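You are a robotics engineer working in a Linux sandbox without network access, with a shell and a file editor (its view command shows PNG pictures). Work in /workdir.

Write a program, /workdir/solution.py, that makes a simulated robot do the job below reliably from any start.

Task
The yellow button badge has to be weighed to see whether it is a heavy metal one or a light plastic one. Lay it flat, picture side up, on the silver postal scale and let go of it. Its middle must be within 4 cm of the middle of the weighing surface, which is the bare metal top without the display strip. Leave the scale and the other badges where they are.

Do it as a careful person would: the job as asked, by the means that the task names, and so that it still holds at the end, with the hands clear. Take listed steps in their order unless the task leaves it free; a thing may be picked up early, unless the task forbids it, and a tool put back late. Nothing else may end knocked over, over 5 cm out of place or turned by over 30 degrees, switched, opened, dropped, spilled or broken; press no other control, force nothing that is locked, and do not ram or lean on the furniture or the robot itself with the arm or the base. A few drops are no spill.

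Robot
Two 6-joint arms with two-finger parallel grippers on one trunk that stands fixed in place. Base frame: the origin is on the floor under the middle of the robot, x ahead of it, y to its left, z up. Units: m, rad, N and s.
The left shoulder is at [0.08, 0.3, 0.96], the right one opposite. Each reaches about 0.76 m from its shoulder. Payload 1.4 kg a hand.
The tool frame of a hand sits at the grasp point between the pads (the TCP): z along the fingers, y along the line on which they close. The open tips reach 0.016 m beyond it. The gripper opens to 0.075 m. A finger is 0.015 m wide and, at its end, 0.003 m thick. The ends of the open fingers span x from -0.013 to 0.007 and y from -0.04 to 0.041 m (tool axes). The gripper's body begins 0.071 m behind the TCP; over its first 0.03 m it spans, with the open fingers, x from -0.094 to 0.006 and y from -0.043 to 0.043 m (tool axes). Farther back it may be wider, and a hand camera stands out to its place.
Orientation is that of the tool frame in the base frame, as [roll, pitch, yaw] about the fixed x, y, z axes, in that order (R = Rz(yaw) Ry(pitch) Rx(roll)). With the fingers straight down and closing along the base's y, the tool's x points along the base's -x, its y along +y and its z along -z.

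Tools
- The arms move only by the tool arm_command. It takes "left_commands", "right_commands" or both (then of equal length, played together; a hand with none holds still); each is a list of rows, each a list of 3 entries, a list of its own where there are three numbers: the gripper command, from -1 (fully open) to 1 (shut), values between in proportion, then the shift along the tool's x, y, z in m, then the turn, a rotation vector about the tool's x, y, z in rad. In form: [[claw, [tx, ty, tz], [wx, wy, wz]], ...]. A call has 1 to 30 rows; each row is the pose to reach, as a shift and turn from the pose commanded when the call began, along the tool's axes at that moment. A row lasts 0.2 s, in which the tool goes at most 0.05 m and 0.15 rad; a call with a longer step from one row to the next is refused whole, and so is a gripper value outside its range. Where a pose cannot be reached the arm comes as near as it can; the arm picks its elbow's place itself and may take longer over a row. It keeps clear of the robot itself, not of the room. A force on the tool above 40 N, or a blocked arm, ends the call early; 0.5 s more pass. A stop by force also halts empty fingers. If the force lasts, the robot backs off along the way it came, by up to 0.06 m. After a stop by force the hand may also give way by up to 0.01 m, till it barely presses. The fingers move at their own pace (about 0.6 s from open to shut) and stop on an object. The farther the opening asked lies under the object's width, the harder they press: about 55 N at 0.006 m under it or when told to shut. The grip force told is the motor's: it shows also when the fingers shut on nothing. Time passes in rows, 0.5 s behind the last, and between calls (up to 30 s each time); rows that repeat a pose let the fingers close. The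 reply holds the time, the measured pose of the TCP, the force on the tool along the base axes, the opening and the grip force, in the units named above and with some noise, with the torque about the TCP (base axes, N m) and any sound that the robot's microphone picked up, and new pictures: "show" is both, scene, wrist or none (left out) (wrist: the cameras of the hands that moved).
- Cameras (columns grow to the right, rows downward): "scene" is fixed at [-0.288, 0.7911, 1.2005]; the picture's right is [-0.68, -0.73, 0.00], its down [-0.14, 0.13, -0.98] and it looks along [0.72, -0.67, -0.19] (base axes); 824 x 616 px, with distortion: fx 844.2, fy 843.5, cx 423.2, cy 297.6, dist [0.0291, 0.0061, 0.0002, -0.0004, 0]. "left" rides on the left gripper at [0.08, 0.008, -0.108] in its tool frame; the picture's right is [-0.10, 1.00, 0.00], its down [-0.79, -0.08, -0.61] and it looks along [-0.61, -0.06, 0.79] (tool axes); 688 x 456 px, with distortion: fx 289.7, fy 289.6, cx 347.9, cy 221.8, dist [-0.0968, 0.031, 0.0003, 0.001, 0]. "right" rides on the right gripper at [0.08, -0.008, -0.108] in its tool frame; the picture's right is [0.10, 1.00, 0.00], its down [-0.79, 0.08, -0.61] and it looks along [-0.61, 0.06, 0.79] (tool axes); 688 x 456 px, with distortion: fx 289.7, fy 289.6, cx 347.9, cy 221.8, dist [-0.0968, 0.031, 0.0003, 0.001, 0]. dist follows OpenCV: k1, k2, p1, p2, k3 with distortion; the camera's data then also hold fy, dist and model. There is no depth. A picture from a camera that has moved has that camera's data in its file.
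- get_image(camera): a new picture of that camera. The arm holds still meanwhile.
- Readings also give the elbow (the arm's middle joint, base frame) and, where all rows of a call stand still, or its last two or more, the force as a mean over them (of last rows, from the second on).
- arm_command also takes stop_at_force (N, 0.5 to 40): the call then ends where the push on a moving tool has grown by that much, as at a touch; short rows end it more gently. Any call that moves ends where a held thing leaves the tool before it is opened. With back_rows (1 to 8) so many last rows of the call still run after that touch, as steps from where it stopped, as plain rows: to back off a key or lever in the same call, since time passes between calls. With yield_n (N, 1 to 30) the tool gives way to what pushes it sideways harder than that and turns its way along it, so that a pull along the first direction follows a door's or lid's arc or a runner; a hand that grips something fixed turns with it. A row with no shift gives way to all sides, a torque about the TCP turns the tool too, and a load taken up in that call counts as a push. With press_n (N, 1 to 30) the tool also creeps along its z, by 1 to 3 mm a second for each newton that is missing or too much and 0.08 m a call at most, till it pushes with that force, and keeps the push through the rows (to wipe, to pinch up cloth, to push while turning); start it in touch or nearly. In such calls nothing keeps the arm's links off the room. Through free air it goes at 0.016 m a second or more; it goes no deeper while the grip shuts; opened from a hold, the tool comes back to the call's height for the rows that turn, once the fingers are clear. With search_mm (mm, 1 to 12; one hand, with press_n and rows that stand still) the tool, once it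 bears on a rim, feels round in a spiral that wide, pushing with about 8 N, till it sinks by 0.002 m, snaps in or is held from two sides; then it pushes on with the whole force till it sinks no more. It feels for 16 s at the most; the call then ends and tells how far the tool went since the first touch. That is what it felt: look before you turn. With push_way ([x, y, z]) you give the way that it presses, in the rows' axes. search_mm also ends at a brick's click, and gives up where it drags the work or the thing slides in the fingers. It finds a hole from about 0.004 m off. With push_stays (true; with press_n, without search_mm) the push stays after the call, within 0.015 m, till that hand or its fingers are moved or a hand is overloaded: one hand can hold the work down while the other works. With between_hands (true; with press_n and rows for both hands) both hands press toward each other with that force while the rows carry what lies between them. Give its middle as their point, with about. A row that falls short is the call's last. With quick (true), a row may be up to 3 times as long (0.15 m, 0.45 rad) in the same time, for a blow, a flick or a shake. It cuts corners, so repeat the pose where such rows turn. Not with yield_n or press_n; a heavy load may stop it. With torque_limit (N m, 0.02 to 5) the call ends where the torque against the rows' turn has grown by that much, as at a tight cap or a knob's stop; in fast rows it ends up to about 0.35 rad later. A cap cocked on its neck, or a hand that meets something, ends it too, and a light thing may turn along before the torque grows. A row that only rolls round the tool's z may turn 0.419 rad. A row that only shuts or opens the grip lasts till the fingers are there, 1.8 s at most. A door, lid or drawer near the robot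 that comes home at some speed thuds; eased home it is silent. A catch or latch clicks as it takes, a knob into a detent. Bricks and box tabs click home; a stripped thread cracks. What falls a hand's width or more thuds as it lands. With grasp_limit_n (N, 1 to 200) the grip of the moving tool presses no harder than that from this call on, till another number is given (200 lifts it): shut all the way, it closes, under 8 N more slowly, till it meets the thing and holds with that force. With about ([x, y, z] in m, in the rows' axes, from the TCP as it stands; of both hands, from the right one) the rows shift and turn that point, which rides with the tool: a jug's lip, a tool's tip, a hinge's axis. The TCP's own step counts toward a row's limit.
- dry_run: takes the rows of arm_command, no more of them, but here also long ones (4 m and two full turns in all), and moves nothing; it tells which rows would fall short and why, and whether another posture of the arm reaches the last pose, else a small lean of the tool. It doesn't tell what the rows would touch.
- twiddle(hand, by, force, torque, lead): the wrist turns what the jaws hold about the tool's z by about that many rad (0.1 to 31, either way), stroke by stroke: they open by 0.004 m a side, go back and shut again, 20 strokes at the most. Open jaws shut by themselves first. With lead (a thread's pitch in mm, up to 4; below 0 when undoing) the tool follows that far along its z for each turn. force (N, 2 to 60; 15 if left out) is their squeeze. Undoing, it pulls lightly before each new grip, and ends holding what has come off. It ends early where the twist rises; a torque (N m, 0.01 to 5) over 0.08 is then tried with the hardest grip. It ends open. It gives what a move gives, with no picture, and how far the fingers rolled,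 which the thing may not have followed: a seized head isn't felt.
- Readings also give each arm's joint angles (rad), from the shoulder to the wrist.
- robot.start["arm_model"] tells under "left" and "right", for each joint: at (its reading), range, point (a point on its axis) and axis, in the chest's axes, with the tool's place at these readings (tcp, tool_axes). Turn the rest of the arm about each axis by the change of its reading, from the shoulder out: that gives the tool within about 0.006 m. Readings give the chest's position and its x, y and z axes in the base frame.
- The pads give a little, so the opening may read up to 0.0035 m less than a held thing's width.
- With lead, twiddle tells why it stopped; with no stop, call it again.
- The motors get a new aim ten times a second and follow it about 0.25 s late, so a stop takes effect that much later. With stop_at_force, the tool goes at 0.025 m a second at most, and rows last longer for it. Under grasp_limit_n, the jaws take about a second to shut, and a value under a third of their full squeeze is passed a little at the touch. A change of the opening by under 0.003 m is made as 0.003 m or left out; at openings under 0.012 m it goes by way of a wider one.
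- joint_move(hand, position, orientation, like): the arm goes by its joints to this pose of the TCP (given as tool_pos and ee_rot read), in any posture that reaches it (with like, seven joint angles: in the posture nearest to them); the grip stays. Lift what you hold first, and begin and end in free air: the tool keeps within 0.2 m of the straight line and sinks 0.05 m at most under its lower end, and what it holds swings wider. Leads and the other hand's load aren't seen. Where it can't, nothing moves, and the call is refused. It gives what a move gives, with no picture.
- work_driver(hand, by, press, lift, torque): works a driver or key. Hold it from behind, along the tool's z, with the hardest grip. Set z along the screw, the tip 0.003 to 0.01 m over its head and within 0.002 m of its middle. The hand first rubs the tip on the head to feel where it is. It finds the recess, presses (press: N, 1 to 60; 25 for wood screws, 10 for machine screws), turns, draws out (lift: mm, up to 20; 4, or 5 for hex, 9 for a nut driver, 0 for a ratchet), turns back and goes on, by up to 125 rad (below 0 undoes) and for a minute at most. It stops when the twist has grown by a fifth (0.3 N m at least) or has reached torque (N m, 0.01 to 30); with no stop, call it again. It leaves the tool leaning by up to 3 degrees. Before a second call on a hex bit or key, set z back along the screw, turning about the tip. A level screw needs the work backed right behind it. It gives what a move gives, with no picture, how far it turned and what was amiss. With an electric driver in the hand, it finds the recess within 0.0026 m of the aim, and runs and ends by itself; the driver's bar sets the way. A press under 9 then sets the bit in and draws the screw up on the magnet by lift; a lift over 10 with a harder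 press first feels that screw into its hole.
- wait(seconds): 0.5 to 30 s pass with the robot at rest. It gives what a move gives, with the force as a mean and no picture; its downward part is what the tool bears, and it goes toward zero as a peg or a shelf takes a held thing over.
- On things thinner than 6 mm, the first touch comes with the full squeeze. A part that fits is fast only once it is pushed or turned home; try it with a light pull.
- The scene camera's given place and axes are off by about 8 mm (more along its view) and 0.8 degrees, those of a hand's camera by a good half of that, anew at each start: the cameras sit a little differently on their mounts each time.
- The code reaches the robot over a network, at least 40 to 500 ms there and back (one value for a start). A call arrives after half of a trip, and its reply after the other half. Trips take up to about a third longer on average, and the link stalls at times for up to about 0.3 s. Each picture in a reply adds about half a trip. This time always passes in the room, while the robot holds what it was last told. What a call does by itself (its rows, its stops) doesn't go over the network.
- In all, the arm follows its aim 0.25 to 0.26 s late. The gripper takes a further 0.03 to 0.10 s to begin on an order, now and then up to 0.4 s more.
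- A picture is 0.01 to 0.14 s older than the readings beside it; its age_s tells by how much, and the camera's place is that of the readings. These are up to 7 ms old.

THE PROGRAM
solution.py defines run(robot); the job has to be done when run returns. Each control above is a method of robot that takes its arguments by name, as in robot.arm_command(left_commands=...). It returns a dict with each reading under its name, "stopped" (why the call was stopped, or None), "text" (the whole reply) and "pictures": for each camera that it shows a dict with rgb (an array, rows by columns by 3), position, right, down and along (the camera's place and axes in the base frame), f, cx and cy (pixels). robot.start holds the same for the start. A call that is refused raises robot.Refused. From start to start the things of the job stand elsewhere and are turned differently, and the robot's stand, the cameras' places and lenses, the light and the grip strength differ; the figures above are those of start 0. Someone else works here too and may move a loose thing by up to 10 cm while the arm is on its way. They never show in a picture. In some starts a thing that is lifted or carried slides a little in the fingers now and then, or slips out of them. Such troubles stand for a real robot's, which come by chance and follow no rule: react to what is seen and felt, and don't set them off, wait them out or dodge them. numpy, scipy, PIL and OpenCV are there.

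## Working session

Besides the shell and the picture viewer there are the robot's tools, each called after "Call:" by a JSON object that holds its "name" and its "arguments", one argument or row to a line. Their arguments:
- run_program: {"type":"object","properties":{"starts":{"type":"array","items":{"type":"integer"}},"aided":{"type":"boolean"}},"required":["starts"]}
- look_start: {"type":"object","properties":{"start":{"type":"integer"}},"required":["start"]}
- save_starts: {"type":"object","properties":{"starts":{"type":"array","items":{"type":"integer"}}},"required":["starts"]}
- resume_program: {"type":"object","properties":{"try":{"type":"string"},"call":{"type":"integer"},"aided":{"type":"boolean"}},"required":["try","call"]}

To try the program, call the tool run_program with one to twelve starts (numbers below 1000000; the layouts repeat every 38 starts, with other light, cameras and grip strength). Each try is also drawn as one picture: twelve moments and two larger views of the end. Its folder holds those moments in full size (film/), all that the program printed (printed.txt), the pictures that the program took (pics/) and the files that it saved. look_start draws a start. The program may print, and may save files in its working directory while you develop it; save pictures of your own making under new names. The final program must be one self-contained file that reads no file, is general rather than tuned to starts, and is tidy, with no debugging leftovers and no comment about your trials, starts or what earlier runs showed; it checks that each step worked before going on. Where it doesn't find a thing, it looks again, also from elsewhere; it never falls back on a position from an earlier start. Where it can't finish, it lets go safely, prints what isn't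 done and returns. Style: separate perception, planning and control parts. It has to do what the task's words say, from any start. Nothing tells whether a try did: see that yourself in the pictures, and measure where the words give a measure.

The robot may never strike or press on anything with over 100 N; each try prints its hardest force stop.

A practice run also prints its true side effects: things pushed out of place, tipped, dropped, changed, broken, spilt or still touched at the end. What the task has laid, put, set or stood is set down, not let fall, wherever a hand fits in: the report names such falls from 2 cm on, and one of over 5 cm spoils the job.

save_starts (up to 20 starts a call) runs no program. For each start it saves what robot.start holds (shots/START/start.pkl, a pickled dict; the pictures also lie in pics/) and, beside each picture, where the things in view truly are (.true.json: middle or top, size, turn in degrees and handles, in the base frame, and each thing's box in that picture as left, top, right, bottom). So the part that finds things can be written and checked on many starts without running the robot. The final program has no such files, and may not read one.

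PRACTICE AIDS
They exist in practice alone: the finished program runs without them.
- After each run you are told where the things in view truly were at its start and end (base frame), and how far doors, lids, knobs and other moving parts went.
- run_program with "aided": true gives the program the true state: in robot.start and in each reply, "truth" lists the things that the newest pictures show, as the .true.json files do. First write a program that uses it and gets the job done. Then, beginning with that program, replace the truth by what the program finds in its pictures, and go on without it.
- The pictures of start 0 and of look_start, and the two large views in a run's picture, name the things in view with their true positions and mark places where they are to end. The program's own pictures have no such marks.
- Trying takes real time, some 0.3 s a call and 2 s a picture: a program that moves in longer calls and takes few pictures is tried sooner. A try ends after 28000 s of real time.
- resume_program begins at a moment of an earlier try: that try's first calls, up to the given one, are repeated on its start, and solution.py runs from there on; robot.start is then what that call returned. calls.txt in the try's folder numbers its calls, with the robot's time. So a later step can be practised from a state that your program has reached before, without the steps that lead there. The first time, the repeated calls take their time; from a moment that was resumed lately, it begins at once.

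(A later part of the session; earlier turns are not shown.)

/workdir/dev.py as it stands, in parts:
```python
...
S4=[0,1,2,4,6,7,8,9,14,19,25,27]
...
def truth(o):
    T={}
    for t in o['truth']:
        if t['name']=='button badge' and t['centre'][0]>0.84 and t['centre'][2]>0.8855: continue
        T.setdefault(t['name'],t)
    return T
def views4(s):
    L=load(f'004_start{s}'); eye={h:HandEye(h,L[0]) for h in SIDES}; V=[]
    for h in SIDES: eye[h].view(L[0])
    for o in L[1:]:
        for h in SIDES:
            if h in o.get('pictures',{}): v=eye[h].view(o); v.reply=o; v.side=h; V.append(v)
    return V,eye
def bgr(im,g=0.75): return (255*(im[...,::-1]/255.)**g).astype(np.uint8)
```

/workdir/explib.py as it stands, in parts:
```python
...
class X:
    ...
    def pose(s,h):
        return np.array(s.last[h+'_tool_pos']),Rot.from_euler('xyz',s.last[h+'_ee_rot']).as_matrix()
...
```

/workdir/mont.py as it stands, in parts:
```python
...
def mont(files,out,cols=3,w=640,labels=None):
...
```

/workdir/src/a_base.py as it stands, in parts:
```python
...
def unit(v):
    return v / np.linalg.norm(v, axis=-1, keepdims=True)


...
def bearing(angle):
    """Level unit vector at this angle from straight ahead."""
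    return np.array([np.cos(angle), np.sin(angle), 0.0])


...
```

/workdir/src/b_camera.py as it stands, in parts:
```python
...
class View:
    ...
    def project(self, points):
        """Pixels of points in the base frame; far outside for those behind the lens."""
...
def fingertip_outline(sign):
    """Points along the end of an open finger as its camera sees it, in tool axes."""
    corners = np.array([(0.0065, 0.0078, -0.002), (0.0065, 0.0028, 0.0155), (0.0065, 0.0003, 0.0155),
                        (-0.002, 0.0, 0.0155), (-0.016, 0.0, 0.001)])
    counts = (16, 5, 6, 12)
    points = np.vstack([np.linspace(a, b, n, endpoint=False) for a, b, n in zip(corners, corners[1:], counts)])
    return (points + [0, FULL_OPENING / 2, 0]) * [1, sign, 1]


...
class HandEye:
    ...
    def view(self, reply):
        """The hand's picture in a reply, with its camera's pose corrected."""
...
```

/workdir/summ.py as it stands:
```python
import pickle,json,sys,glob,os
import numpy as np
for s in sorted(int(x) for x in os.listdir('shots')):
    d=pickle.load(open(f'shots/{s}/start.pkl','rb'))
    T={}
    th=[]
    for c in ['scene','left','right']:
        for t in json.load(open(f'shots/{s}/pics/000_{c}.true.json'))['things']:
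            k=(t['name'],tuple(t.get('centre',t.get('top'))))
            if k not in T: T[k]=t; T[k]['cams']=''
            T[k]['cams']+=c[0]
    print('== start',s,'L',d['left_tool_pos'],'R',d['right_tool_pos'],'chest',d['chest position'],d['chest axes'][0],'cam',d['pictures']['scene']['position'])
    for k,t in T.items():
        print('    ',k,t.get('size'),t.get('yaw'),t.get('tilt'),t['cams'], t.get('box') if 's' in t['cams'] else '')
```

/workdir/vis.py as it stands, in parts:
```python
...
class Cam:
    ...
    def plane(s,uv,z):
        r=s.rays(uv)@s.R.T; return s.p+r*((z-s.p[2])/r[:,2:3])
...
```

```bash
cd /workdir && cat dev.py kin.py explib.py exp2.py mont.py; cat shots/0/pics/*left*.true.json | head -80; nproc
```

```text
import glob,pickle,numpy as np,cv2
from mont import mont
np.set_printoptions(precision=2,suppress=True,linewidth=170)
for _f in sorted(glob.glob('/workdir/src/[a-y]_*.py')): exec(compile(open(_f).read(),_f,'exec'))
S4=[0,1,2,4,6,7,8,9,14,19,25,27]
def load(d): return pickle.load(open(f'/workdir/runs/{d}/log.pkl','rb'))
def truth(o):
    T={}
    for t in o['truth']:
        if t['name']=='button badge' and t['centre'][0]>0.84 and t['centre'][2]>0.8855: continue
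        T.setdefault(t['name'],t)
    return T
def views4(s):
    L=load(f'004_start{s}'); eye={h:HandEye(h,L[0]) for h in SIDES}; V=[]
    for h in SIDES: eye[h].view(L[0])
    for o in L[1:]:
        for h in SIDES:
            if h in o.get('pictures',{}): v=eye[h].view(o); v.reply=o; v.side=h; V.append(v)
    return V,eye
def bgr(im,g=0.75): return (255*(im[...,::-1]/255.)**g).astype(np.uint8)
import numpy as np, pickle
from scipy.spatial.transform import Rotation as Rot
def rodr(v):
    a=np.linalg.norm(v)
    if a<1e-12: return np.eye(3)
    k=v/a; K=np.array([[0,-k[2],k[1]],[k[2],0,-k[0]],[-k[1],k[0],0]])
    return np.eye(3)+np.sin(a)*K+(1-np.cos(a))*K@K
class Arm:
    def __init__(s,start,side):
        m=start['arm_model'][side]
        s.idx=[i for i in range(7) if np.linalg.norm(m['axis'][i])>0.5]
        s.at=np.array(m['at'])[s.idx]; s.rng=np.array(m['range'])[s.idx]
        c=np.array(start['chest position'])
        s.pt=np.array(m['point'])[s.idx]+c; s.ax=np.array(m['axis'])[s.idx]; s.ax/=np.linalg.norm(s.ax,axis=1)[:,None]
        s.tcp=np.array(m['tcp'])+c; s.R0=np.array(m['tool_axes']).T
    def fk(s,q):
        R=np.eye(3); t=np.zeros(3); P=[];A=[]
        for i in range(6):
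            P.append(R@s.pt[i]+t); A.append(R@s.ax[i])
            Ri=rodr(s.ax[i]*(q[i]-s.at[i])); t=R@(s.pt[i]-Ri@s.pt[i])+t; R=R@Ri
        return R@s.tcp+t,R@s.R0,np.array(P),np.array(A)
    def ik(s,p,R,q0=None,margin=0.03):
        q=(s.at if q0 is None else q0).copy()
        for it in range(60):
            pp,RR,P,A=s.fk(q)
            e=np.r_[p-pp,0.3*Rot.from_matrix(R@RR.T).as_rotvec()]
            if np.linalg.norm(e)<2e-4: return q,True
            J=np.vstack([np.cross(A,pp-P).T,0.3*A.T])
            dq=np.linalg.solve(J.T@J+1e-4*np.eye(6),J.T@e)
            dq*=min(1,0.4/np.abs(dq).max())
            q=np.clip(q+dq,s.rng[:,0]+margin,s.rng[:,1]-margin)
        return q,False
def tool_R(head,tilt):
    # head: azimuth of tool -x ; tilt>0 fingers lean toward head direction
    R0=np.diag([-1.,1,-1])
    return rodr(np.array([0,0,head]))@rodr(np.array([0,-tilt,0]))@R0
import numpy as np, pickle, cv2
from scipy.spatial.transform import Rotation as Rot
def rodr(v): return Rot.from_rotvec(v).as_matrix()
def tool_R(head,tilt):
    return rodr([0,0,head])@rodr([0,-tilt,0])@np.diag([-1.,1,-1])
class X:
    def __init__(s,robot):
        s.r=robot; s.last=robot.start; s.grip={'left':-1,'right':-1}; s.log=[robot.start]
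    def pose(s,h):
        return np.array(s.last[h+'_tool_pos']),Rot.from_euler('xyz',s.last[h+'_ee_rot']).as_matrix()
    def cmd(s,h,rows,**k):
        s.last=s.r.arm_command(**{h+'_commands':rows},**k); s.last['args']=(h,rows,k); s.log.append(s.last); return s.last
    def go(s,h,p,R,v=0.03,w=0.1,hold=1,quiet=False,**k):
        p0,R0=s.pose(h); d=R0.T@(np.array(p)-p0); r=Rot.from_matrix(R0.T@R).as_rotvec()
        n=int(min(26,max(1,np.ceil(max(np.linalg.norm(d)/v,np.linalg.norm(r)/w)))))
        rows=[[s.grip[h],list(d*i/n),list(r*i/n)] for i in range(1,n+1)]
        rows+=[rows[-1]]*hold
        o=s.cmd(h,rows,**k)
        p1,R1=s.pose(h)
        if not quiet: print(h,'go',np.round(p,4),'err mm',np.round(1e3*(p1-p),1),'deg',np.round(np.degrees(Rot.from_matrix(R1@R.T).as_rotvec()),2),'F',o[h+'_force'],'w',o[h+'_grip_width'],o['stopped'],[l for l in o['text'].split('\n') if 'reach' in l])
        return o
    def save(s):
        pickle.dump(s.log,open('log.pkl','wb'))
def polar(h,ang,r,z):
    return np.array([0.06+r*np.cos(ang),(0.3 if h=='left' else -0.3)+r*np.sin(ang),z])
def run(robot):
    x=X(robot); d=np.radians
    T={}
    for t in robot.start['truth']: T.setdefault(t['name'],t)
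    for h in ['left','right']:
        p,R=x.pose(h); x.go(h,p+[0,0,0.09],R,quiet=True)
    h='right'
    x.go(h,polar(h,d(0),0.36,1.12),tool_R(d(15),d(30)),quiet=True,show='wrist')
    x.go(h,polar(h,d(20),0.38,1.12),tool_R(d(20),d(30)),quiet=True,show='wrist')
    h='left'
    x.go(h,polar(h,d(20),0.38,1.12),tool_R(d(0),d(30)),quiet=True,show='wrist')
    x.go(h,polar(h,d(0),0.36,1.12),tool_R(d(-10),d(30)),quiet=True,show='wrist')
    x.go(h,polar(h,d(-25),0.40,1.12),tool_R(d(-15),d(30)),quiet=True,show='both')
    b=np.array([t for t in x.last['truth'] if t['name']=='button badge' and t['centre'][2]<0.885][0]['centre'])
    st=np.array(T['rubber stamp']['centre'])
    a=np.arctan2(b[1]-0.3,b[0]-0.06); r=np.hypot(b[1]-0.3,b[0]-0.06)
    tilt=np.clip(np.interp(r,[0.52,0.59,0.63,0.67],[21,36,45,50]),25,50)
    r=min(r,0.65)
    x.go(h,polar(h,a,r-0.08,1.0),tool_R(a,d(tilt)),quiet=True,show='wrist')
    if np.linalg.norm((st-b)[:2])>0.10 or st[0]>b[0]+0.04:
        x.go(h,polar(h,a,r-0.04,0.95),tool_R(a,d(tilt)),quiet=True,show='wrist')
        x.grip[h]=-0.5
        x.go(h,polar(h,a,r-0.015,0.925),tool_R(a,d(tilt)),quiet=True,show='both',hold=2)
    x.save()
import sys,cv2,numpy as np
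def mont(files,out,cols=3,w=640,labels=None):
    ims=[]
    for i,f in enumerate(files):
        im=cv2.imread(f) if isinstance(f,str) else f
        h=int(im.shape[0]*w/im.shape[1]); im=cv2.resize(im,(w,h),interpolation=cv2.INTER_AREA)
        lab=labels[i] if labels else (f[-28:] if isinstance(f,str) else str(i))
        cv2.putText(im,lab,(5,15),0,0.5,(0,255,0),1)
        ims.append(im)
    H=max(i.shape[0] for i in ims)
    ims=[np.pad(i,((0,H-i.shape[0]),(0,0),(0,0))) for i in ims]
    while len(ims)%cols: ims.append(np.zeros_like(ims[0]))
    cv2.imwrite(out,np.vstack([np.hstack(ims[i:i+cols]) for i in range(0,len(ims),cols)]))
if __name__=='__main__':
    mont(sys.argv[4:],sys.argv[1],int(sys.argv[2]),int(sys.argv[3]))
{"time_s": 0.0, "things": [{"name": "button badge", "centre": [0.696, 0.239, 0.883], "size": [0.038, 0.038, 0.006], "yaw": 49.0, "tilt": 0, "foot_top_z": [0.88, 0.886]}, {"name": "postal scale pan", "top": [0.602, -0.01, 0.898], "size": [0.146, 0.14], "yaw": 90.0}, {"name": "badge blank", "centre": [0.6, 0.37, 0.883], "size": [0.038, 0.038, 0.006], "yaw": 100.0, "tilt": 0, "foot_top_z": [0.88, 0.886]}, {"name": "badge blank", "centre": [0.6, 0.425, 0.883], "size": [0.038, 0.038, 0.006], "yaw": 50.0, "tilt": 0, "foot_top_z": [0.88, 0.886]}, {"name": "badge blank", "centre": [0.6, 0.48, 0.883], "size": [0.038, 0.038, 0.006], "yaw": 0.0, "tilt": 0, "foot_top_z": [0.88, 0.886], "box": [531, 372, 576, 394]}, {"name": "rubber stamp", "centre": [0.67, 0.31, 0.919], "size": [0.062, 0.032, 0.078], "yaw": -90.0, "tilt": 0, "foot_top_z": [0.88, 0.958], "handles": [[0.67, 0.31, 0.941]]}, {"name": "postal scale", "centre": [0.62, -0.01, 0.889], "size": [0.17, 0.22, 0.018], "yaw": 90.0, "tilt": 0, "foot_top_z": [0.88, 0.898], "box": [-19, 347, 186, 443]}, {"name":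 "postal scale tare button", "centre": [0.706, 0.045, 0.899], "handles": [[0.706, 0.045, 0.901]], "moves": "slides", "axis": [0.0, 0.0, -1.0], "now": -0.0, "shut_open": [0.0, 0.002], "box": [150, 430, 166, 438]}, {"name": "band shirt", "centre": [0.821, -0.425, 0.885], "corners": [[0.977, -0.287, 0.895], [0.662, -0.287, 0.896], [0.667, -0.56, 0.885], [0.974, -0.565, 0.89]], "top_z": 0.905, "own_corners": [[0.703, -0.285, 0.882], [0.932, -0.284, 0.882], [0.773, -0.371, 0.883], [0.868, -0.371, 0.885]], "lies_open": 0.33, "box": [-22, 432, 65, 465]}, {"name": "open disc mailer", "centre": [0.64, -0.67, 0.888], "size": [0.16, 0.16, 0.016], "yaw": -90.0, "tilt": 0, "foot_top_z": [0.88, 0.896]}]}2
```

View /workdir/start0/pics/000_scene.png

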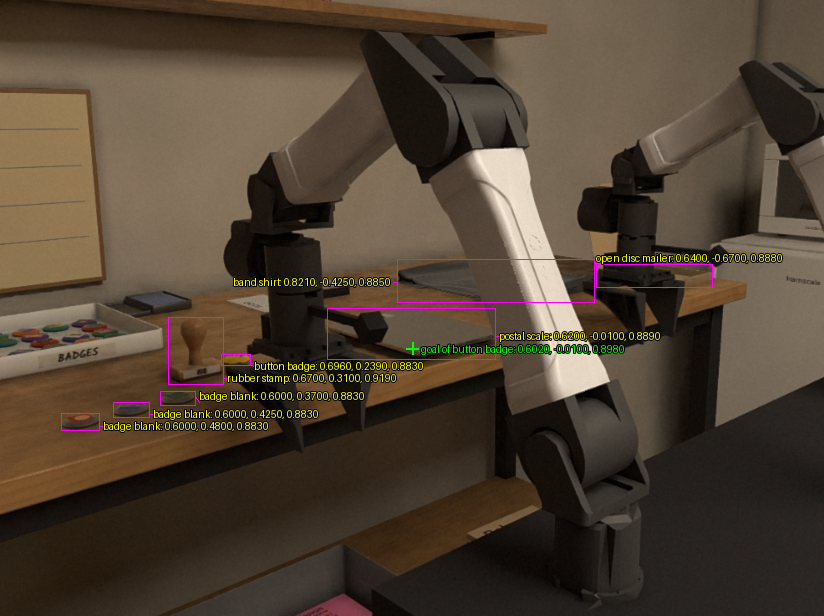

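```bash
cd /workdir && sed -i 's/corners = np.array(\[(0.0065, 0.0078, -0.002), (0.0065, 0.0028, 0.0155), (0.0065, 0.0003, 0.0155),/corners = np.array([(0.0065, 0.0063, -0.002), (0.0065, 0.0031, 0.0155), (0.0065, 0.0003, 0.0155),/; s/(-0.002, 0.0, 0.0155), (-0.016, 0.0, 0.001)\])/(-0.0037, 0.0, 0.0155), (-0.0161, 0.0, 0.001)])/' src/b_camera.py && grep -n -A2 "corners = np.array" src/b_camera.py && cat > t11.py <<'E'
from dev import *
V,eye=views4(0)
mont([bgr(v.rgb) for v in V],'tmp/a.png',3,620)
for v in V: print(v.side,v.pose.place)
E
python3 t11.py; python3 summ.py | head -40
```

```text
107:    corners = np.array([(0.0065, 0.0063, -0.002), (0.0065, 0.0031, 0.0155), (0.0065, 0.0003, 0.0155),
108-                        (-0.0037, 0.0, 0.0155), (-0.0161, 0.0, 0.001)])
109-    counts = (16, 5, 6, 12)
right [ 0.31 -0.34  1.17]
right [ 0.31 -0.22  1.18]
left [0.29 0.44 1.17]
left [0.29 0.33 1.17]
left [0.3  0.17 1.18]
left [0.47 0.27 1.02]
== start 0 L [0.398, 0.3009, 0.8851] R [0.3974, -0.302, 0.8843] chest [0.0001, 0.0001, 0.96] [1.0, 0.0, 0.0] cam [-0.288   0.7911  1.2005]
     ('button badge', (0.696, 0.239, 0.883)) [0.038, 0.038, 0.006] 49.0 0 slr [221, 354, 250, 365]
     ('postal scale pan', (0.602, -0.01, 0.898)) [0.146, 0.14] 90.0 None slr None
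     ('badge blank', (0.6, 0.37, 0.883)) [0.038, 0.038, 0.006] 100.0 0 slr [160, 391, 195, 405]
     ('badge blank', (0.6, 0.425, 0.883)) [0.038, 0.038, 0.006] 50.0 0 slr [113, 402, 149, 417]
     ('badge blank', (0.6, 0.48, 0.883)) [0.038, 0.038, 0.006] 0.0 0 slr [61, 413, 99, 430]
     ('rubber stamp', (0.67, 0.31, 0.919)) [0.062, 0.032, 0.078] -90.0 0 slr [168, 317, 223, 384]
     ('postal scale', (0.62, -0.01, 0.889)) [0.17, 0.22, 0.018] 90.0 0 slr [327, 308, 495, 359]
     ('postal scale tare button', (0.706, 0.045, 0.899)) None None None slr None
     ('band shirt', (0.821, -0.425, 0.885)) None None None slr [397, 259, 594, 302]
     ('open disc mailer', (0.64, -0.67, 0.888)) [0.16, 0.16, 0.016] -90.0 0 slr [596, 264, 712, 287]
== start 1 L [0.3966, 0.3001, 0.8847] R [0.397, -0.3003, 0.8841] chest [0.0, 0.0001, 0.9601] [1.0, 0.0, 0.0] cam [0.8224 0.6015 1.3472]
     ('button badge', (0.497, 0.185, 0.883)) [0.038, 0.038, 0.006] -44.0 0 slr [425, 498, 472, 532]
     ('postal scale pan', (0.552, -0.119, 0.898)) [0.146, 0.14] 90.0 None slr None
     ('rubber stamp', (0.62, 0.201, 0.919)) [0.062, 0.032, 0.078] -90.0 0 slr [288, 511, 367, 619]
     ('postal scale', (0.57, -0.119, 0.889)) [0.17, 0.22, 0.018] 90.0 0 slr [76, 313, 337, 452]
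     ('postal scale tare button', (0.656, -0.064, 0.899)) None None None slr [132, 419, 153, 432]
     ('band shirt', (0.771, -0.475, 0.885)) None None None slr [-10, 231, 98, 350]
== start 2 L [0.3977, 0.3004, 0.8856] R [0.3938, -0.3026, 0.8847] chest [-0.0001, -0.0, 0.9602] [1.0, 0.0, 0.0] cam [ 0.1902 -0.7224  1.1829]
     ('button badge', (0.552, 0.22, 0.883)) [0.038, 0.038, 0.006] -55.0 0 slr [455, 264, 485, 276]
     ('postal scale pan', (0.552, 0.067, 0.898)) [0.146, 0.14] 90.0 None slr None
     ('badge blank', (0.55, 0.37, 0.883)) [0.038, 0.038, 0.006] 100.0 0 slr [418, 235, 445, 245]
     ('badge blank', (0.55, 0.425, 0.883)) [0.038, 0.038, 0.006] 50.0 0 slr [407, 226, 433, 236]
     ('badge blank', (0.55, 0.48, 0.883)) [0.038, 0.038, 0.006] 0.0 0 slr None
     ('rubber stamp', (0.62, 0.387, 0.919)) [0.062, 0.032, 0.078] -90.0 0 slr [457, 183, 491, 241]
     ('postal scale', (0.57, 0.067, 0.889)) [0.17, 0.22, 0.018] 90.0 0 slr [419, 269, 659, 336]
     ('postal scale tare button', (0.656, 0.122, 0.899)) None None None slr None
     ('band shirt', (0.771, -0.425, 0.885)) None None None slr [792, 435, 857, 503]
     ('open disc mailer', (0.59, -0.67, 0.888)) [0.16, 0.16, 0.016] -90.0 0 slr None
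== start 3 L [0.3983, 0.2978, 0.886] R [0.3981, -0.3025, 0.8845] chest [-0.0001, 0.0001, 0.9599] [1.0, 0.0, 0.0] cam [0.8583 0.6547 1.2607]
     ('button badge', (0.642, 0.068, 0.883)) [0.038, 0.038, 0.006] 127.0 0 slr [294, 485, 340, 514]
     ('postal scale pan', (0.552, -0.167, 0.898)) [0.146, 0.14] 90.0 None slr None
     ('postal scale', (0.57, -0.167, 0.889)) [0.17, 0.22, 0.018] 90.0 0 slr [180, 328, 417, 421]
     ('badge blank', (0.55, 0.48, 0.883)) [0.038, 0.038, 0.006] 0.0 0 slr None
     ('rubber stamp', (0.62, 0.153, 0.919)) [0.062, 0.032, 0.078] -90.0 0 slr [352, 454, 422, 573]
     ('postal scale tare button', (0.656, -0.112, 0.899)) None None None slr [225, 396, 244, 406]
     ('band shirt', (0.771, -0.425, 0.885)) None None None slr [-10, 275, 230, 402]
     ('open disc mailer', (0.59, -0.67, 0.888)) [0.16, 0.16, 0.016] -90.0 0 slr [110, 243, 237, 289]
== start 4 L [0.3967, 0.3002, 0.8844] R [0.394, -0.3035, 0.8843] chest [-0.0, 0.0, 0.9601] [1.0, 0.0, 0.0] cam [ 0.6942 -0.747   1.3385]
     ('button badge', (0.678, -0.012, 0.883)) [0.038, 0.038, 0.006] 104.0 0 slr [554, 388, 592, 412]Traceback (most recent call last):
  File "/workdir/summ.py", line 14, in <module>
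    print('    ',k,t.get('size'),t.get('yaw'),t.get('tilt'),t['cams'], t.get('box') if 's' in t['cams'] else '')
    ~~~~~^^^^^^^^^^^^^^^^^^^^^^^^^^^^^^^^^^^^^^^^^^^^^^^^^^^^^^^^^^^^^^^^^^^^^^^^^^^^^^^^^^^^^^^^^^^^^^^^^^^^^^^
BrokenPipeError: [Errno 32] Broken pipe
```

View /workdir/tmp/a.png

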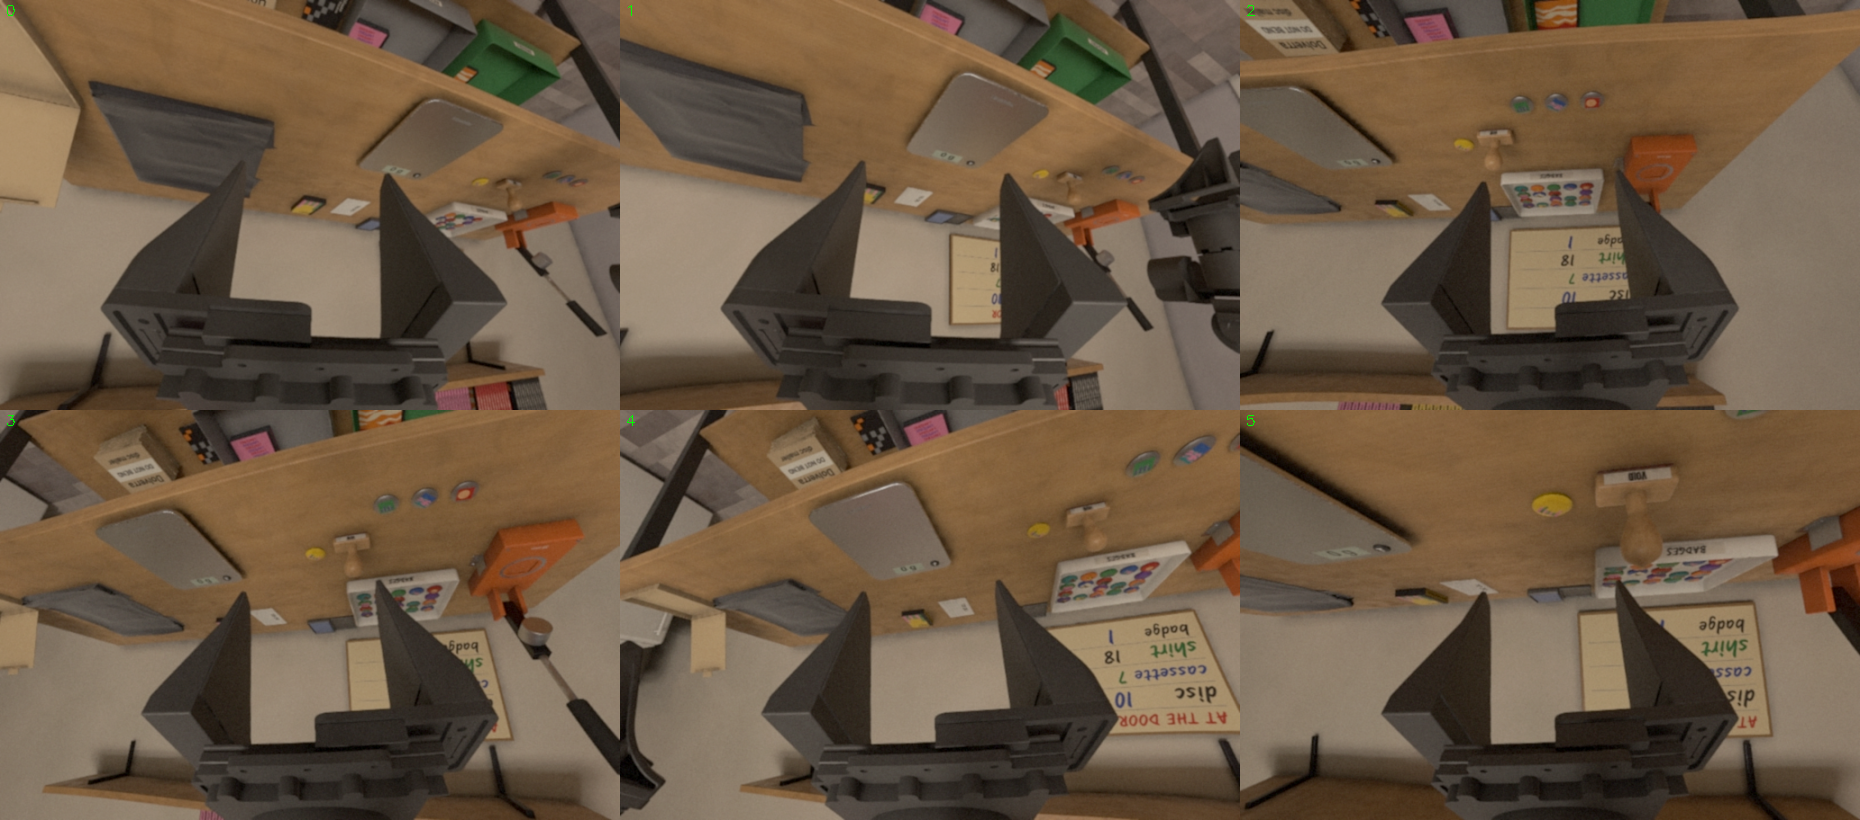

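```bash
cd /workdir && cat > src/c_badge.py <<'E'
# ---------------------------------------------------------------------------
# Perception: the badge
# ---------------------------------------------------------------------------

@dataclass
class Sighting:
    """A yellow disc in one picture."""
    view: View
    foot: np.ndarray
    size: float
    match: float


def plane_hits(view, pixels, height):
    """Where the rays through these pixels meet a level plane."""
    rays = view.rays(pixels)
    return view.pose.place + rays * (height - view.pose.place[2]) / np.minimum(rays[:, 2:], -1e-3)


def badge_outline(view, foot):
    """Points (from the middle of its foot) on a lying badge's outline, with their normals in the picture."""
    ring = np.array([bearing(a) for a in np.linspace(0, 2 * np.pi, 60, endpoint=False)])
    body = np.vstack([radius * ring + height * UP for radius, height in BADGE_PROFILE])
    pixels = view.project(foot + body)
    hull = cv2.convexHull(np.float32(pixels), returnPoints=False)[:, 0]
    normals = unit(np.roll(pixels[hull], -1, 0) - np.roll(pixels[hull], 1, 0))[:, ::-1] * [1, -1]
    normals *= np.sign(np.sum(normals * (pixels[hull] - pixels.mean(0))))
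    return body[hull], normals


def yellow_edges(view, pixels, normals, reach):
    """How far outside each outline pixel the yellow ends; NaN where it shows no edge."""
    steps = np.arange(-reach - 2, reach + 2.01, 0.25)
    probes = np.float32(pixels[:, None] + steps[:, None] * normals[:, None])
    colour = cv2.remap(cv2.GaussianBlur(view.rgb.astype(np.float32), (0, 0), 0.6), probes, None, cv2.INTER_LINEAR)
    covered = cv2.remap(np.float32(view.hidden), probes, None, cv2.INTER_NEAREST, borderValue=1)[:, 4:-8].any(1)
    outside = colour[:, -5:].mean(1) + 1
    excess = colour[..., 0] * (outside[:, 2] / outside[:, 0])[:, None] - colour[..., 2]
    fall = -ndimage.gaussian_filter1d(excess, 2.0, axis=1, order=1, mode="nearest")
    peak = fall[:, 8:-8].argmax(1) + 8
    near = np.clip(fall, 0, None) ** 2 * (np.abs(np.arange(len(steps)) - peak[:, None]) <= 6)
    offset = near @ steps / (near.sum(1) + 1e-9)
    inside = np.minimum(peak - 8, len(steps) - 1)
    rows = np.arange(len(peak))
    strong = excess[rows, inside] > 0.08 * colour[rows, inside, 0]
    return np.where(strong & ~covered, offset, np.nan)


def fit_badge(view, foot, height_doubt):
    """Lay a badge's outline on the yellow in a picture.

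    Returns the middle of its foot and the share of the outline that agrees.
    """
    height, foot, match = foot[2], foot.copy(), 0.0
    for share in (0.35, 0.2, 0.1, 0.1):
        body, normals = badge_outline(view, foot)
        pixels = view.project(foot + body)
        offset = yellow_edges(view, pixels, normals, max(2.0, round(share * np.ptp(pixels, axis=0).min())))
        found = np.isfinite(offset)
        if found.sum() < 12:
            return foot, 0.0
        edges = (pixels + offset[:, None] * normals)[found]

        def misses(place):
            return np.append(np.sum((view.project(place + body[found]) - edges) * normals[found], 1),
                             2 * (place[2] - height) / height_doubt)

        fit = least_squares(misses, foot, loss="cauchy", f_scale=0.6, x_scale=0.001)
        foot, match = fit.x, np.sum(np.abs(fit.fun[:-1]) < 1.0) / len(body)
    return foot, match


def yellow_patches(view):
    """Pixels of each patch that is far yellower than wood."""
    tint = view.tint()
    yellow = (tint[..., 1] < -1.3) & (tint[..., 0] > -0.5) & ~view.hidden & (view.rgb[..., 0] > 30)
    count, labels = cv2.connectedComponents(cv2.morphologyEx(np.uint8(yellow), cv2.MORPH_CLOSE, np.ones((3, 3))))
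    patches = [np.argwhere(labels == k)[:, ::-1] for k in range(1, count)]
    return [patch for patch in patches if len(patch) >= 25]
E
cat > t12.py <<'E'
from dev import *
import time
crops=[]
for s in S4:
    V,eye=views4(s)
    for i,v in enumerate(V):
        T=truth(v.reply)
        if 'button badge' not in T: continue
        b=np.array(T['button badge']['centre'])-[0,0,.003]
        out=[]
        for p in yellow_patches(v):
            h=plane_hits(v,p,0.883)
            c=h.mean(0)
            if not(0.4<c[0]<0.9 and -0.4<c[1]<0.7): continue
            r=np.linalg.norm(h-c,axis=1).max()
            f,m=fit_badge(v,c-[0,0,.003],0.02)
            ok=np.linalg.norm(c-b)<0.03
            out.append(f"{'*' if ok else ' '}n{len(p)} r{r*1e3:.0f} m{m:.2f} "+(f"d{1e3*(f-b)}" if ok else f"{c[:2]}"))
            if ok and i>=5:
                body,n=badge_outline(v,f); px=v.project(f+body); c0=px.mean(0).astype(int)
                im=cv2.getRectSubPix(bgr(v.rgb),(100,70),tuple(map(float,c0))); im=cv2.resize(im,None,fx=4,fy=4,interpolation=cv2.INTER_CUBIC)
                for q in px: cv2.circle(im,tuple(np.round((q-c0+[49.5,34.5]+.5)*4-.5).astype(int)),1,(255,0,0),-1)
                crops.append(im)
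        print(s,i,v.side,f"{np.linalg.norm(v.pose.place-b):.2f}",' | '.join(out))
mont(crops[:24],'tmp/a.png',4,400)
E
python3 t12.py
```

```text
0 0 right 0.75 *n73 r22 m0.90 d[ 35.21  48.07 -25.66]
0 1 right 0.67 *n86 r23 m0.87 d[ 32.68  35.21 -22.03]
0 2 left 0.54 *n190 r21 m0.69 d[ 34.01 -12.57 -24.3 ]
0 3 left 0.51 *n203 r22 m0.69 d[ 32.2   -8.06 -22.58]
0 4 left 0.50 *n254 r22 m0.65 d[ 17.06  -1.48 -11.05]
0 5 left 0.26 *n792 r22 m0.68 d[15.52 -1.34 -5.33]
1 0 right 0.63 *n249 r25 m0.85 d[ 3.99  6.96 -2.29]
1 1 right 0.54 *n282 r23 m0.89 d[ 4.64  3.8  -4.7 ]
1 2 left 0.45 *n592 r22 m0.63 d[  4.76  -9.71 -11.06]
1 3 left 0.37 *n597 r22 m0.68 d[ 2.35 -1.23 -5.87]
1 4 left 0.35 *n434 r22 m0.40 d[-1.19  2.95  1.69]
1 5 left 0.26 *n845 r21 m0.76 d[ 4.81  0.92 -6.3 ]
1 6 left 0.21 *n1315 r22 m0.82 d[ 5.49 -0.16 -7.  ]
1 7 left 0.20 *n735 r25 m0.69 d[ 5.78 -4.11 -7.41]
2 0 right 0.67 *n195 r26 m0.74 d[ 3.82  5.11 -9.99]
2 1 right 0.58 *n201 r24 m0.84 d[ 0.17 -9.78 -0.45]
2 2 left 0.45 *n402 r23 m0.81 d[ 12.85  -9.11 -13.3 ]
2 3 left 0.40 *n443 r22 m0.82 d[-0.71 -0.19  0.71]
2 4 left 0.39 *n702 r21 m0.82 d[ 4.22 -0.59 -5.68]
2 5 left 0.28 *n788 r22 m0.71 d[ 6.48 -1.05 -6.67]
2 6 left 0.21 *n1187 r23 m0.76 d[ 6.16 -1.54 -4.89]
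2 7 left 0.23 *n681 r24 m0.79 d[10.64 -3.71 -6.16]
4 0 right 0.58 *n151 r20 m0.84 d[ 33.05  30.55 -33.48]
4 1 right 0.52 *n192 r21 m0.81 d[ 54.91  27.2  -53.32]
4 2 left 0.66 *n149 r22 m0.79 d[ 20.15 -26.29 -18.56]
4 3 left 0.59 *n136 r22 m0.79 d[ 24.63 -21.34 -23.71]
4 4 left 0.51 *n183 r21 m0.73 d[ 25.77  -9.16 -23.  ]
4 5 left 0.29 *n544 r21 m0.76 d[ 18.07  -8.68 -12.3 ]
4 6 left 0.23 *n560 r22 m0.81 d[16.6  -8.57 -7.59]
4 7 left 0.26 *n251 r19 m0.71 d[22.79 -7.56 -6.7 ]
6 0 right 0.68 *n132 r20 m0.85 d[ 47.2   61.12 -46.06]
6 1 right 0.60 *n142 r21 m0.79 d[ 38.42  34.91 -35.31]
6 2 left 0.53 *n202 r22 m0.89 d[ 19.57  -9.89 -11.39]
6 3 left 0.48 *n213 r23 m0.82 d[ 17.1   -6.24 -11.05]
6 4 left 0.45 *n296 r22 m0.84 d[13.86 -0.43 -8.42]
6 5 left 0.27 *n755 r23 m0.82 d[10.22 -1.   -2.44]
6 6 left 0.20 *n1097 r24 m0.85 d[ 9.09 -2.27 -0.12]
6 7 left 0.17 *n1480 r26 m0.81 d[ 6.9  -1.4   1.52]
7 0 right 0.81 *n144 r21 m0.91 d[ 16.23  39.43 -16.32]
7 1 right 0.71 *n138 r22 m0.82 d[ 15.3   35.24 -17.88]
7 2 left 0.41 *n495 r22 m0.84 d[ 2.36 -1.81 -0.75]
7 3 left 0.39 *n640 r23 m0.84 d[-0.03 -0.83 -0.07]
7 4 left 0.44 *n224 r17 m0.00 d[11.29 -8.75  0.  ]
7 5 left 0.28 *n875 r23 m0.81 d[ 4.61  1.1  -4.39]
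7 6 left 0.21 *n1318 r23 m0.84 d[ 6.35  1.14 -4.44]
7 7 left 0.17 *n2000 r23 m0.82 d[ 5.11  1.07 -3.15]
8 0 right 0.58 *n221 r23 m0.90 d[-3.11 -7.46  2.09]
8 1 right 0.50 *n254 r22 m0.98 d[ 4.93  0.73 -6.5 ]
8 2 left 0.56 *n272 r24 m0.77 d[ 19.79 -20.15 -16.09]
8 3 left 0.49 *n272 r24 m0.79 d[ 6.54 -6.27 -3.78]
8 4 left 0.43 *n368 r23 m0.82 d[ 0.97 -4.94  2.22]
8 5 left 0.28 *n763 r23 m0.71 d[ 7.63 -7.11 -4.09]
8 6 left 0.22 *n1045 r25 m0.77 d[ 7.73 -8.14 -2.25]
8 7 left 0.18 *n1524 r26 m0.74 d[ 5.65 -7.93  0.04]
9 0 right 0.57 *n192 r24 m0.89 d[ 19.46  22.02 -16.73]
9 1 right 0.50 *n244 r24 m0.85 d[ 11.95  10.95 -12.1 ]
9 2 left 0.57 *n268 r20 m0.76 d[ 26.82 -30.69 -27.1 ]
9 3 left 0.49 *n229 r20 m0.73 d[ 26.3  -23.47 -32.95]
9 4 left 0.43 *n305 r20 m0.81 d[-1.36  7.9  -2.72]
9 5 left 0.26 *n791 r20 m0.69 d[ 10.43   3.44 -14.09]
9 6 left 0.20 *n1062 r19 m0.69 d[ 12.16   2.26 -13.56]
9 7 left 0.11 *n5119 r18 m0.05 d[  0.32   7.2  -11.64]
14 0 right 0.67  n42 r15 m0.21 [ 0.46 -0.18] | *n161 r25 m0.76 d[4.39 2.86 0.73]
14 1 right 0.57 *n201 r26 m0.85 d[1.97 8.79 4.88]
14 2 left 0.43 *n581 r23 m0.76 d[ 3.72 -5.9  -7.  ]
14 3 left 0.38 *n591 r22 m0.81 d[-1.51 -1.22 -3.67]
14 4 left 0.36 *n440 r23 m0.34 d[-4.16  2.92  0.95]
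14 5 left 0.26 *n918 r22 m0.76 d[ 1.06  2.73 -5.5 ]
14 6 left 0.20 *n1407 r22 m0.73 d[ 5.15  1.9  -9.2 ]
14 7 left 0.16 *n2007 r23 m0.82 d[ 5.04  1.87 -8.56]
19 0 right 0.73 *n152 r25 m0.53 d[  7.08  25.21 -18.78]
19 1 right 0.63 *n193 r22 m0.89 d[  7.3   14.69 -17.52]
19 2 left 0.38 *n786 r23 m0.76 d[-1.31 -1.9   2.39]
19 3 left 0.34 *n867 r22 m0.63 d[  8.92  -1.11 -12.22] | *n48 r8 m0.60 d[  7.94  -0.91 -10.72]
19 4 left 0.37 
19 5 left 0.27 *n860 r22 m0.66 d[ 4.6   1.84 -6.4 ]
19 6 left 0.21 *n1340 r22 m0.68 d[ 6.66  0.22 -7.32]
19 7 left 0.17 *n1820 r22 m0.69 d[ 5.14  0.09 -5.37]
25 0 right 0.71 *n99 r19 m0.98 d[ 28.1   44.87 -24.33]
25 1 right 0.62 *n114 r19 m0.84 d[ 37.06  48.9  -29.12]
25 2 left 0.52 *n253 r22 m0.84 d[ 11.02  -8.71 -13.38]
25 3 left 0.47 *n260 r23 m0.81 d[  6.16  -2.08 -14.03]
25 4 left 0.45 *n353 r22 m0.68 d[ 28.25  10.01 -32.46]
25 5 left 0.26 *n927 r22 m0.68 d[ 12.31   3.29 -18.01]
25 6 left 0.20 *n1241 r23 m0.71 d[ 10.99   3.35 -14.83]
25 7 left 0.16 *n1729 r24 m0.76 d[  9.51   3.8  -12.95]
27 0 right 0.74 *n87 r20 m1.00 d[ 49.55  56.07 -28.75]
27 1 right 0.66 
27 2 left 0.58 *n153 r23 m0.84 d[ 22.01  -7.73 -13.93]
27 3 left 0.54 *n162 r24 m0.76 d[ 37.72 -11.81 -24.74]
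27 4 left 0.52 *n209 r22 m0.79 d[ 63.53  -2.09 -40.25]
27 5 left 0.28 *n613 r23 m0.81 d[17.42 -4.9  -2.22]
27 6 left 0.22 *n765 r25 m0.69 d[14.72 -5.55  1.06]
27 7 left 0.19 *n655 r25 m0.83 d[11.06 -4.78  4.44]
```

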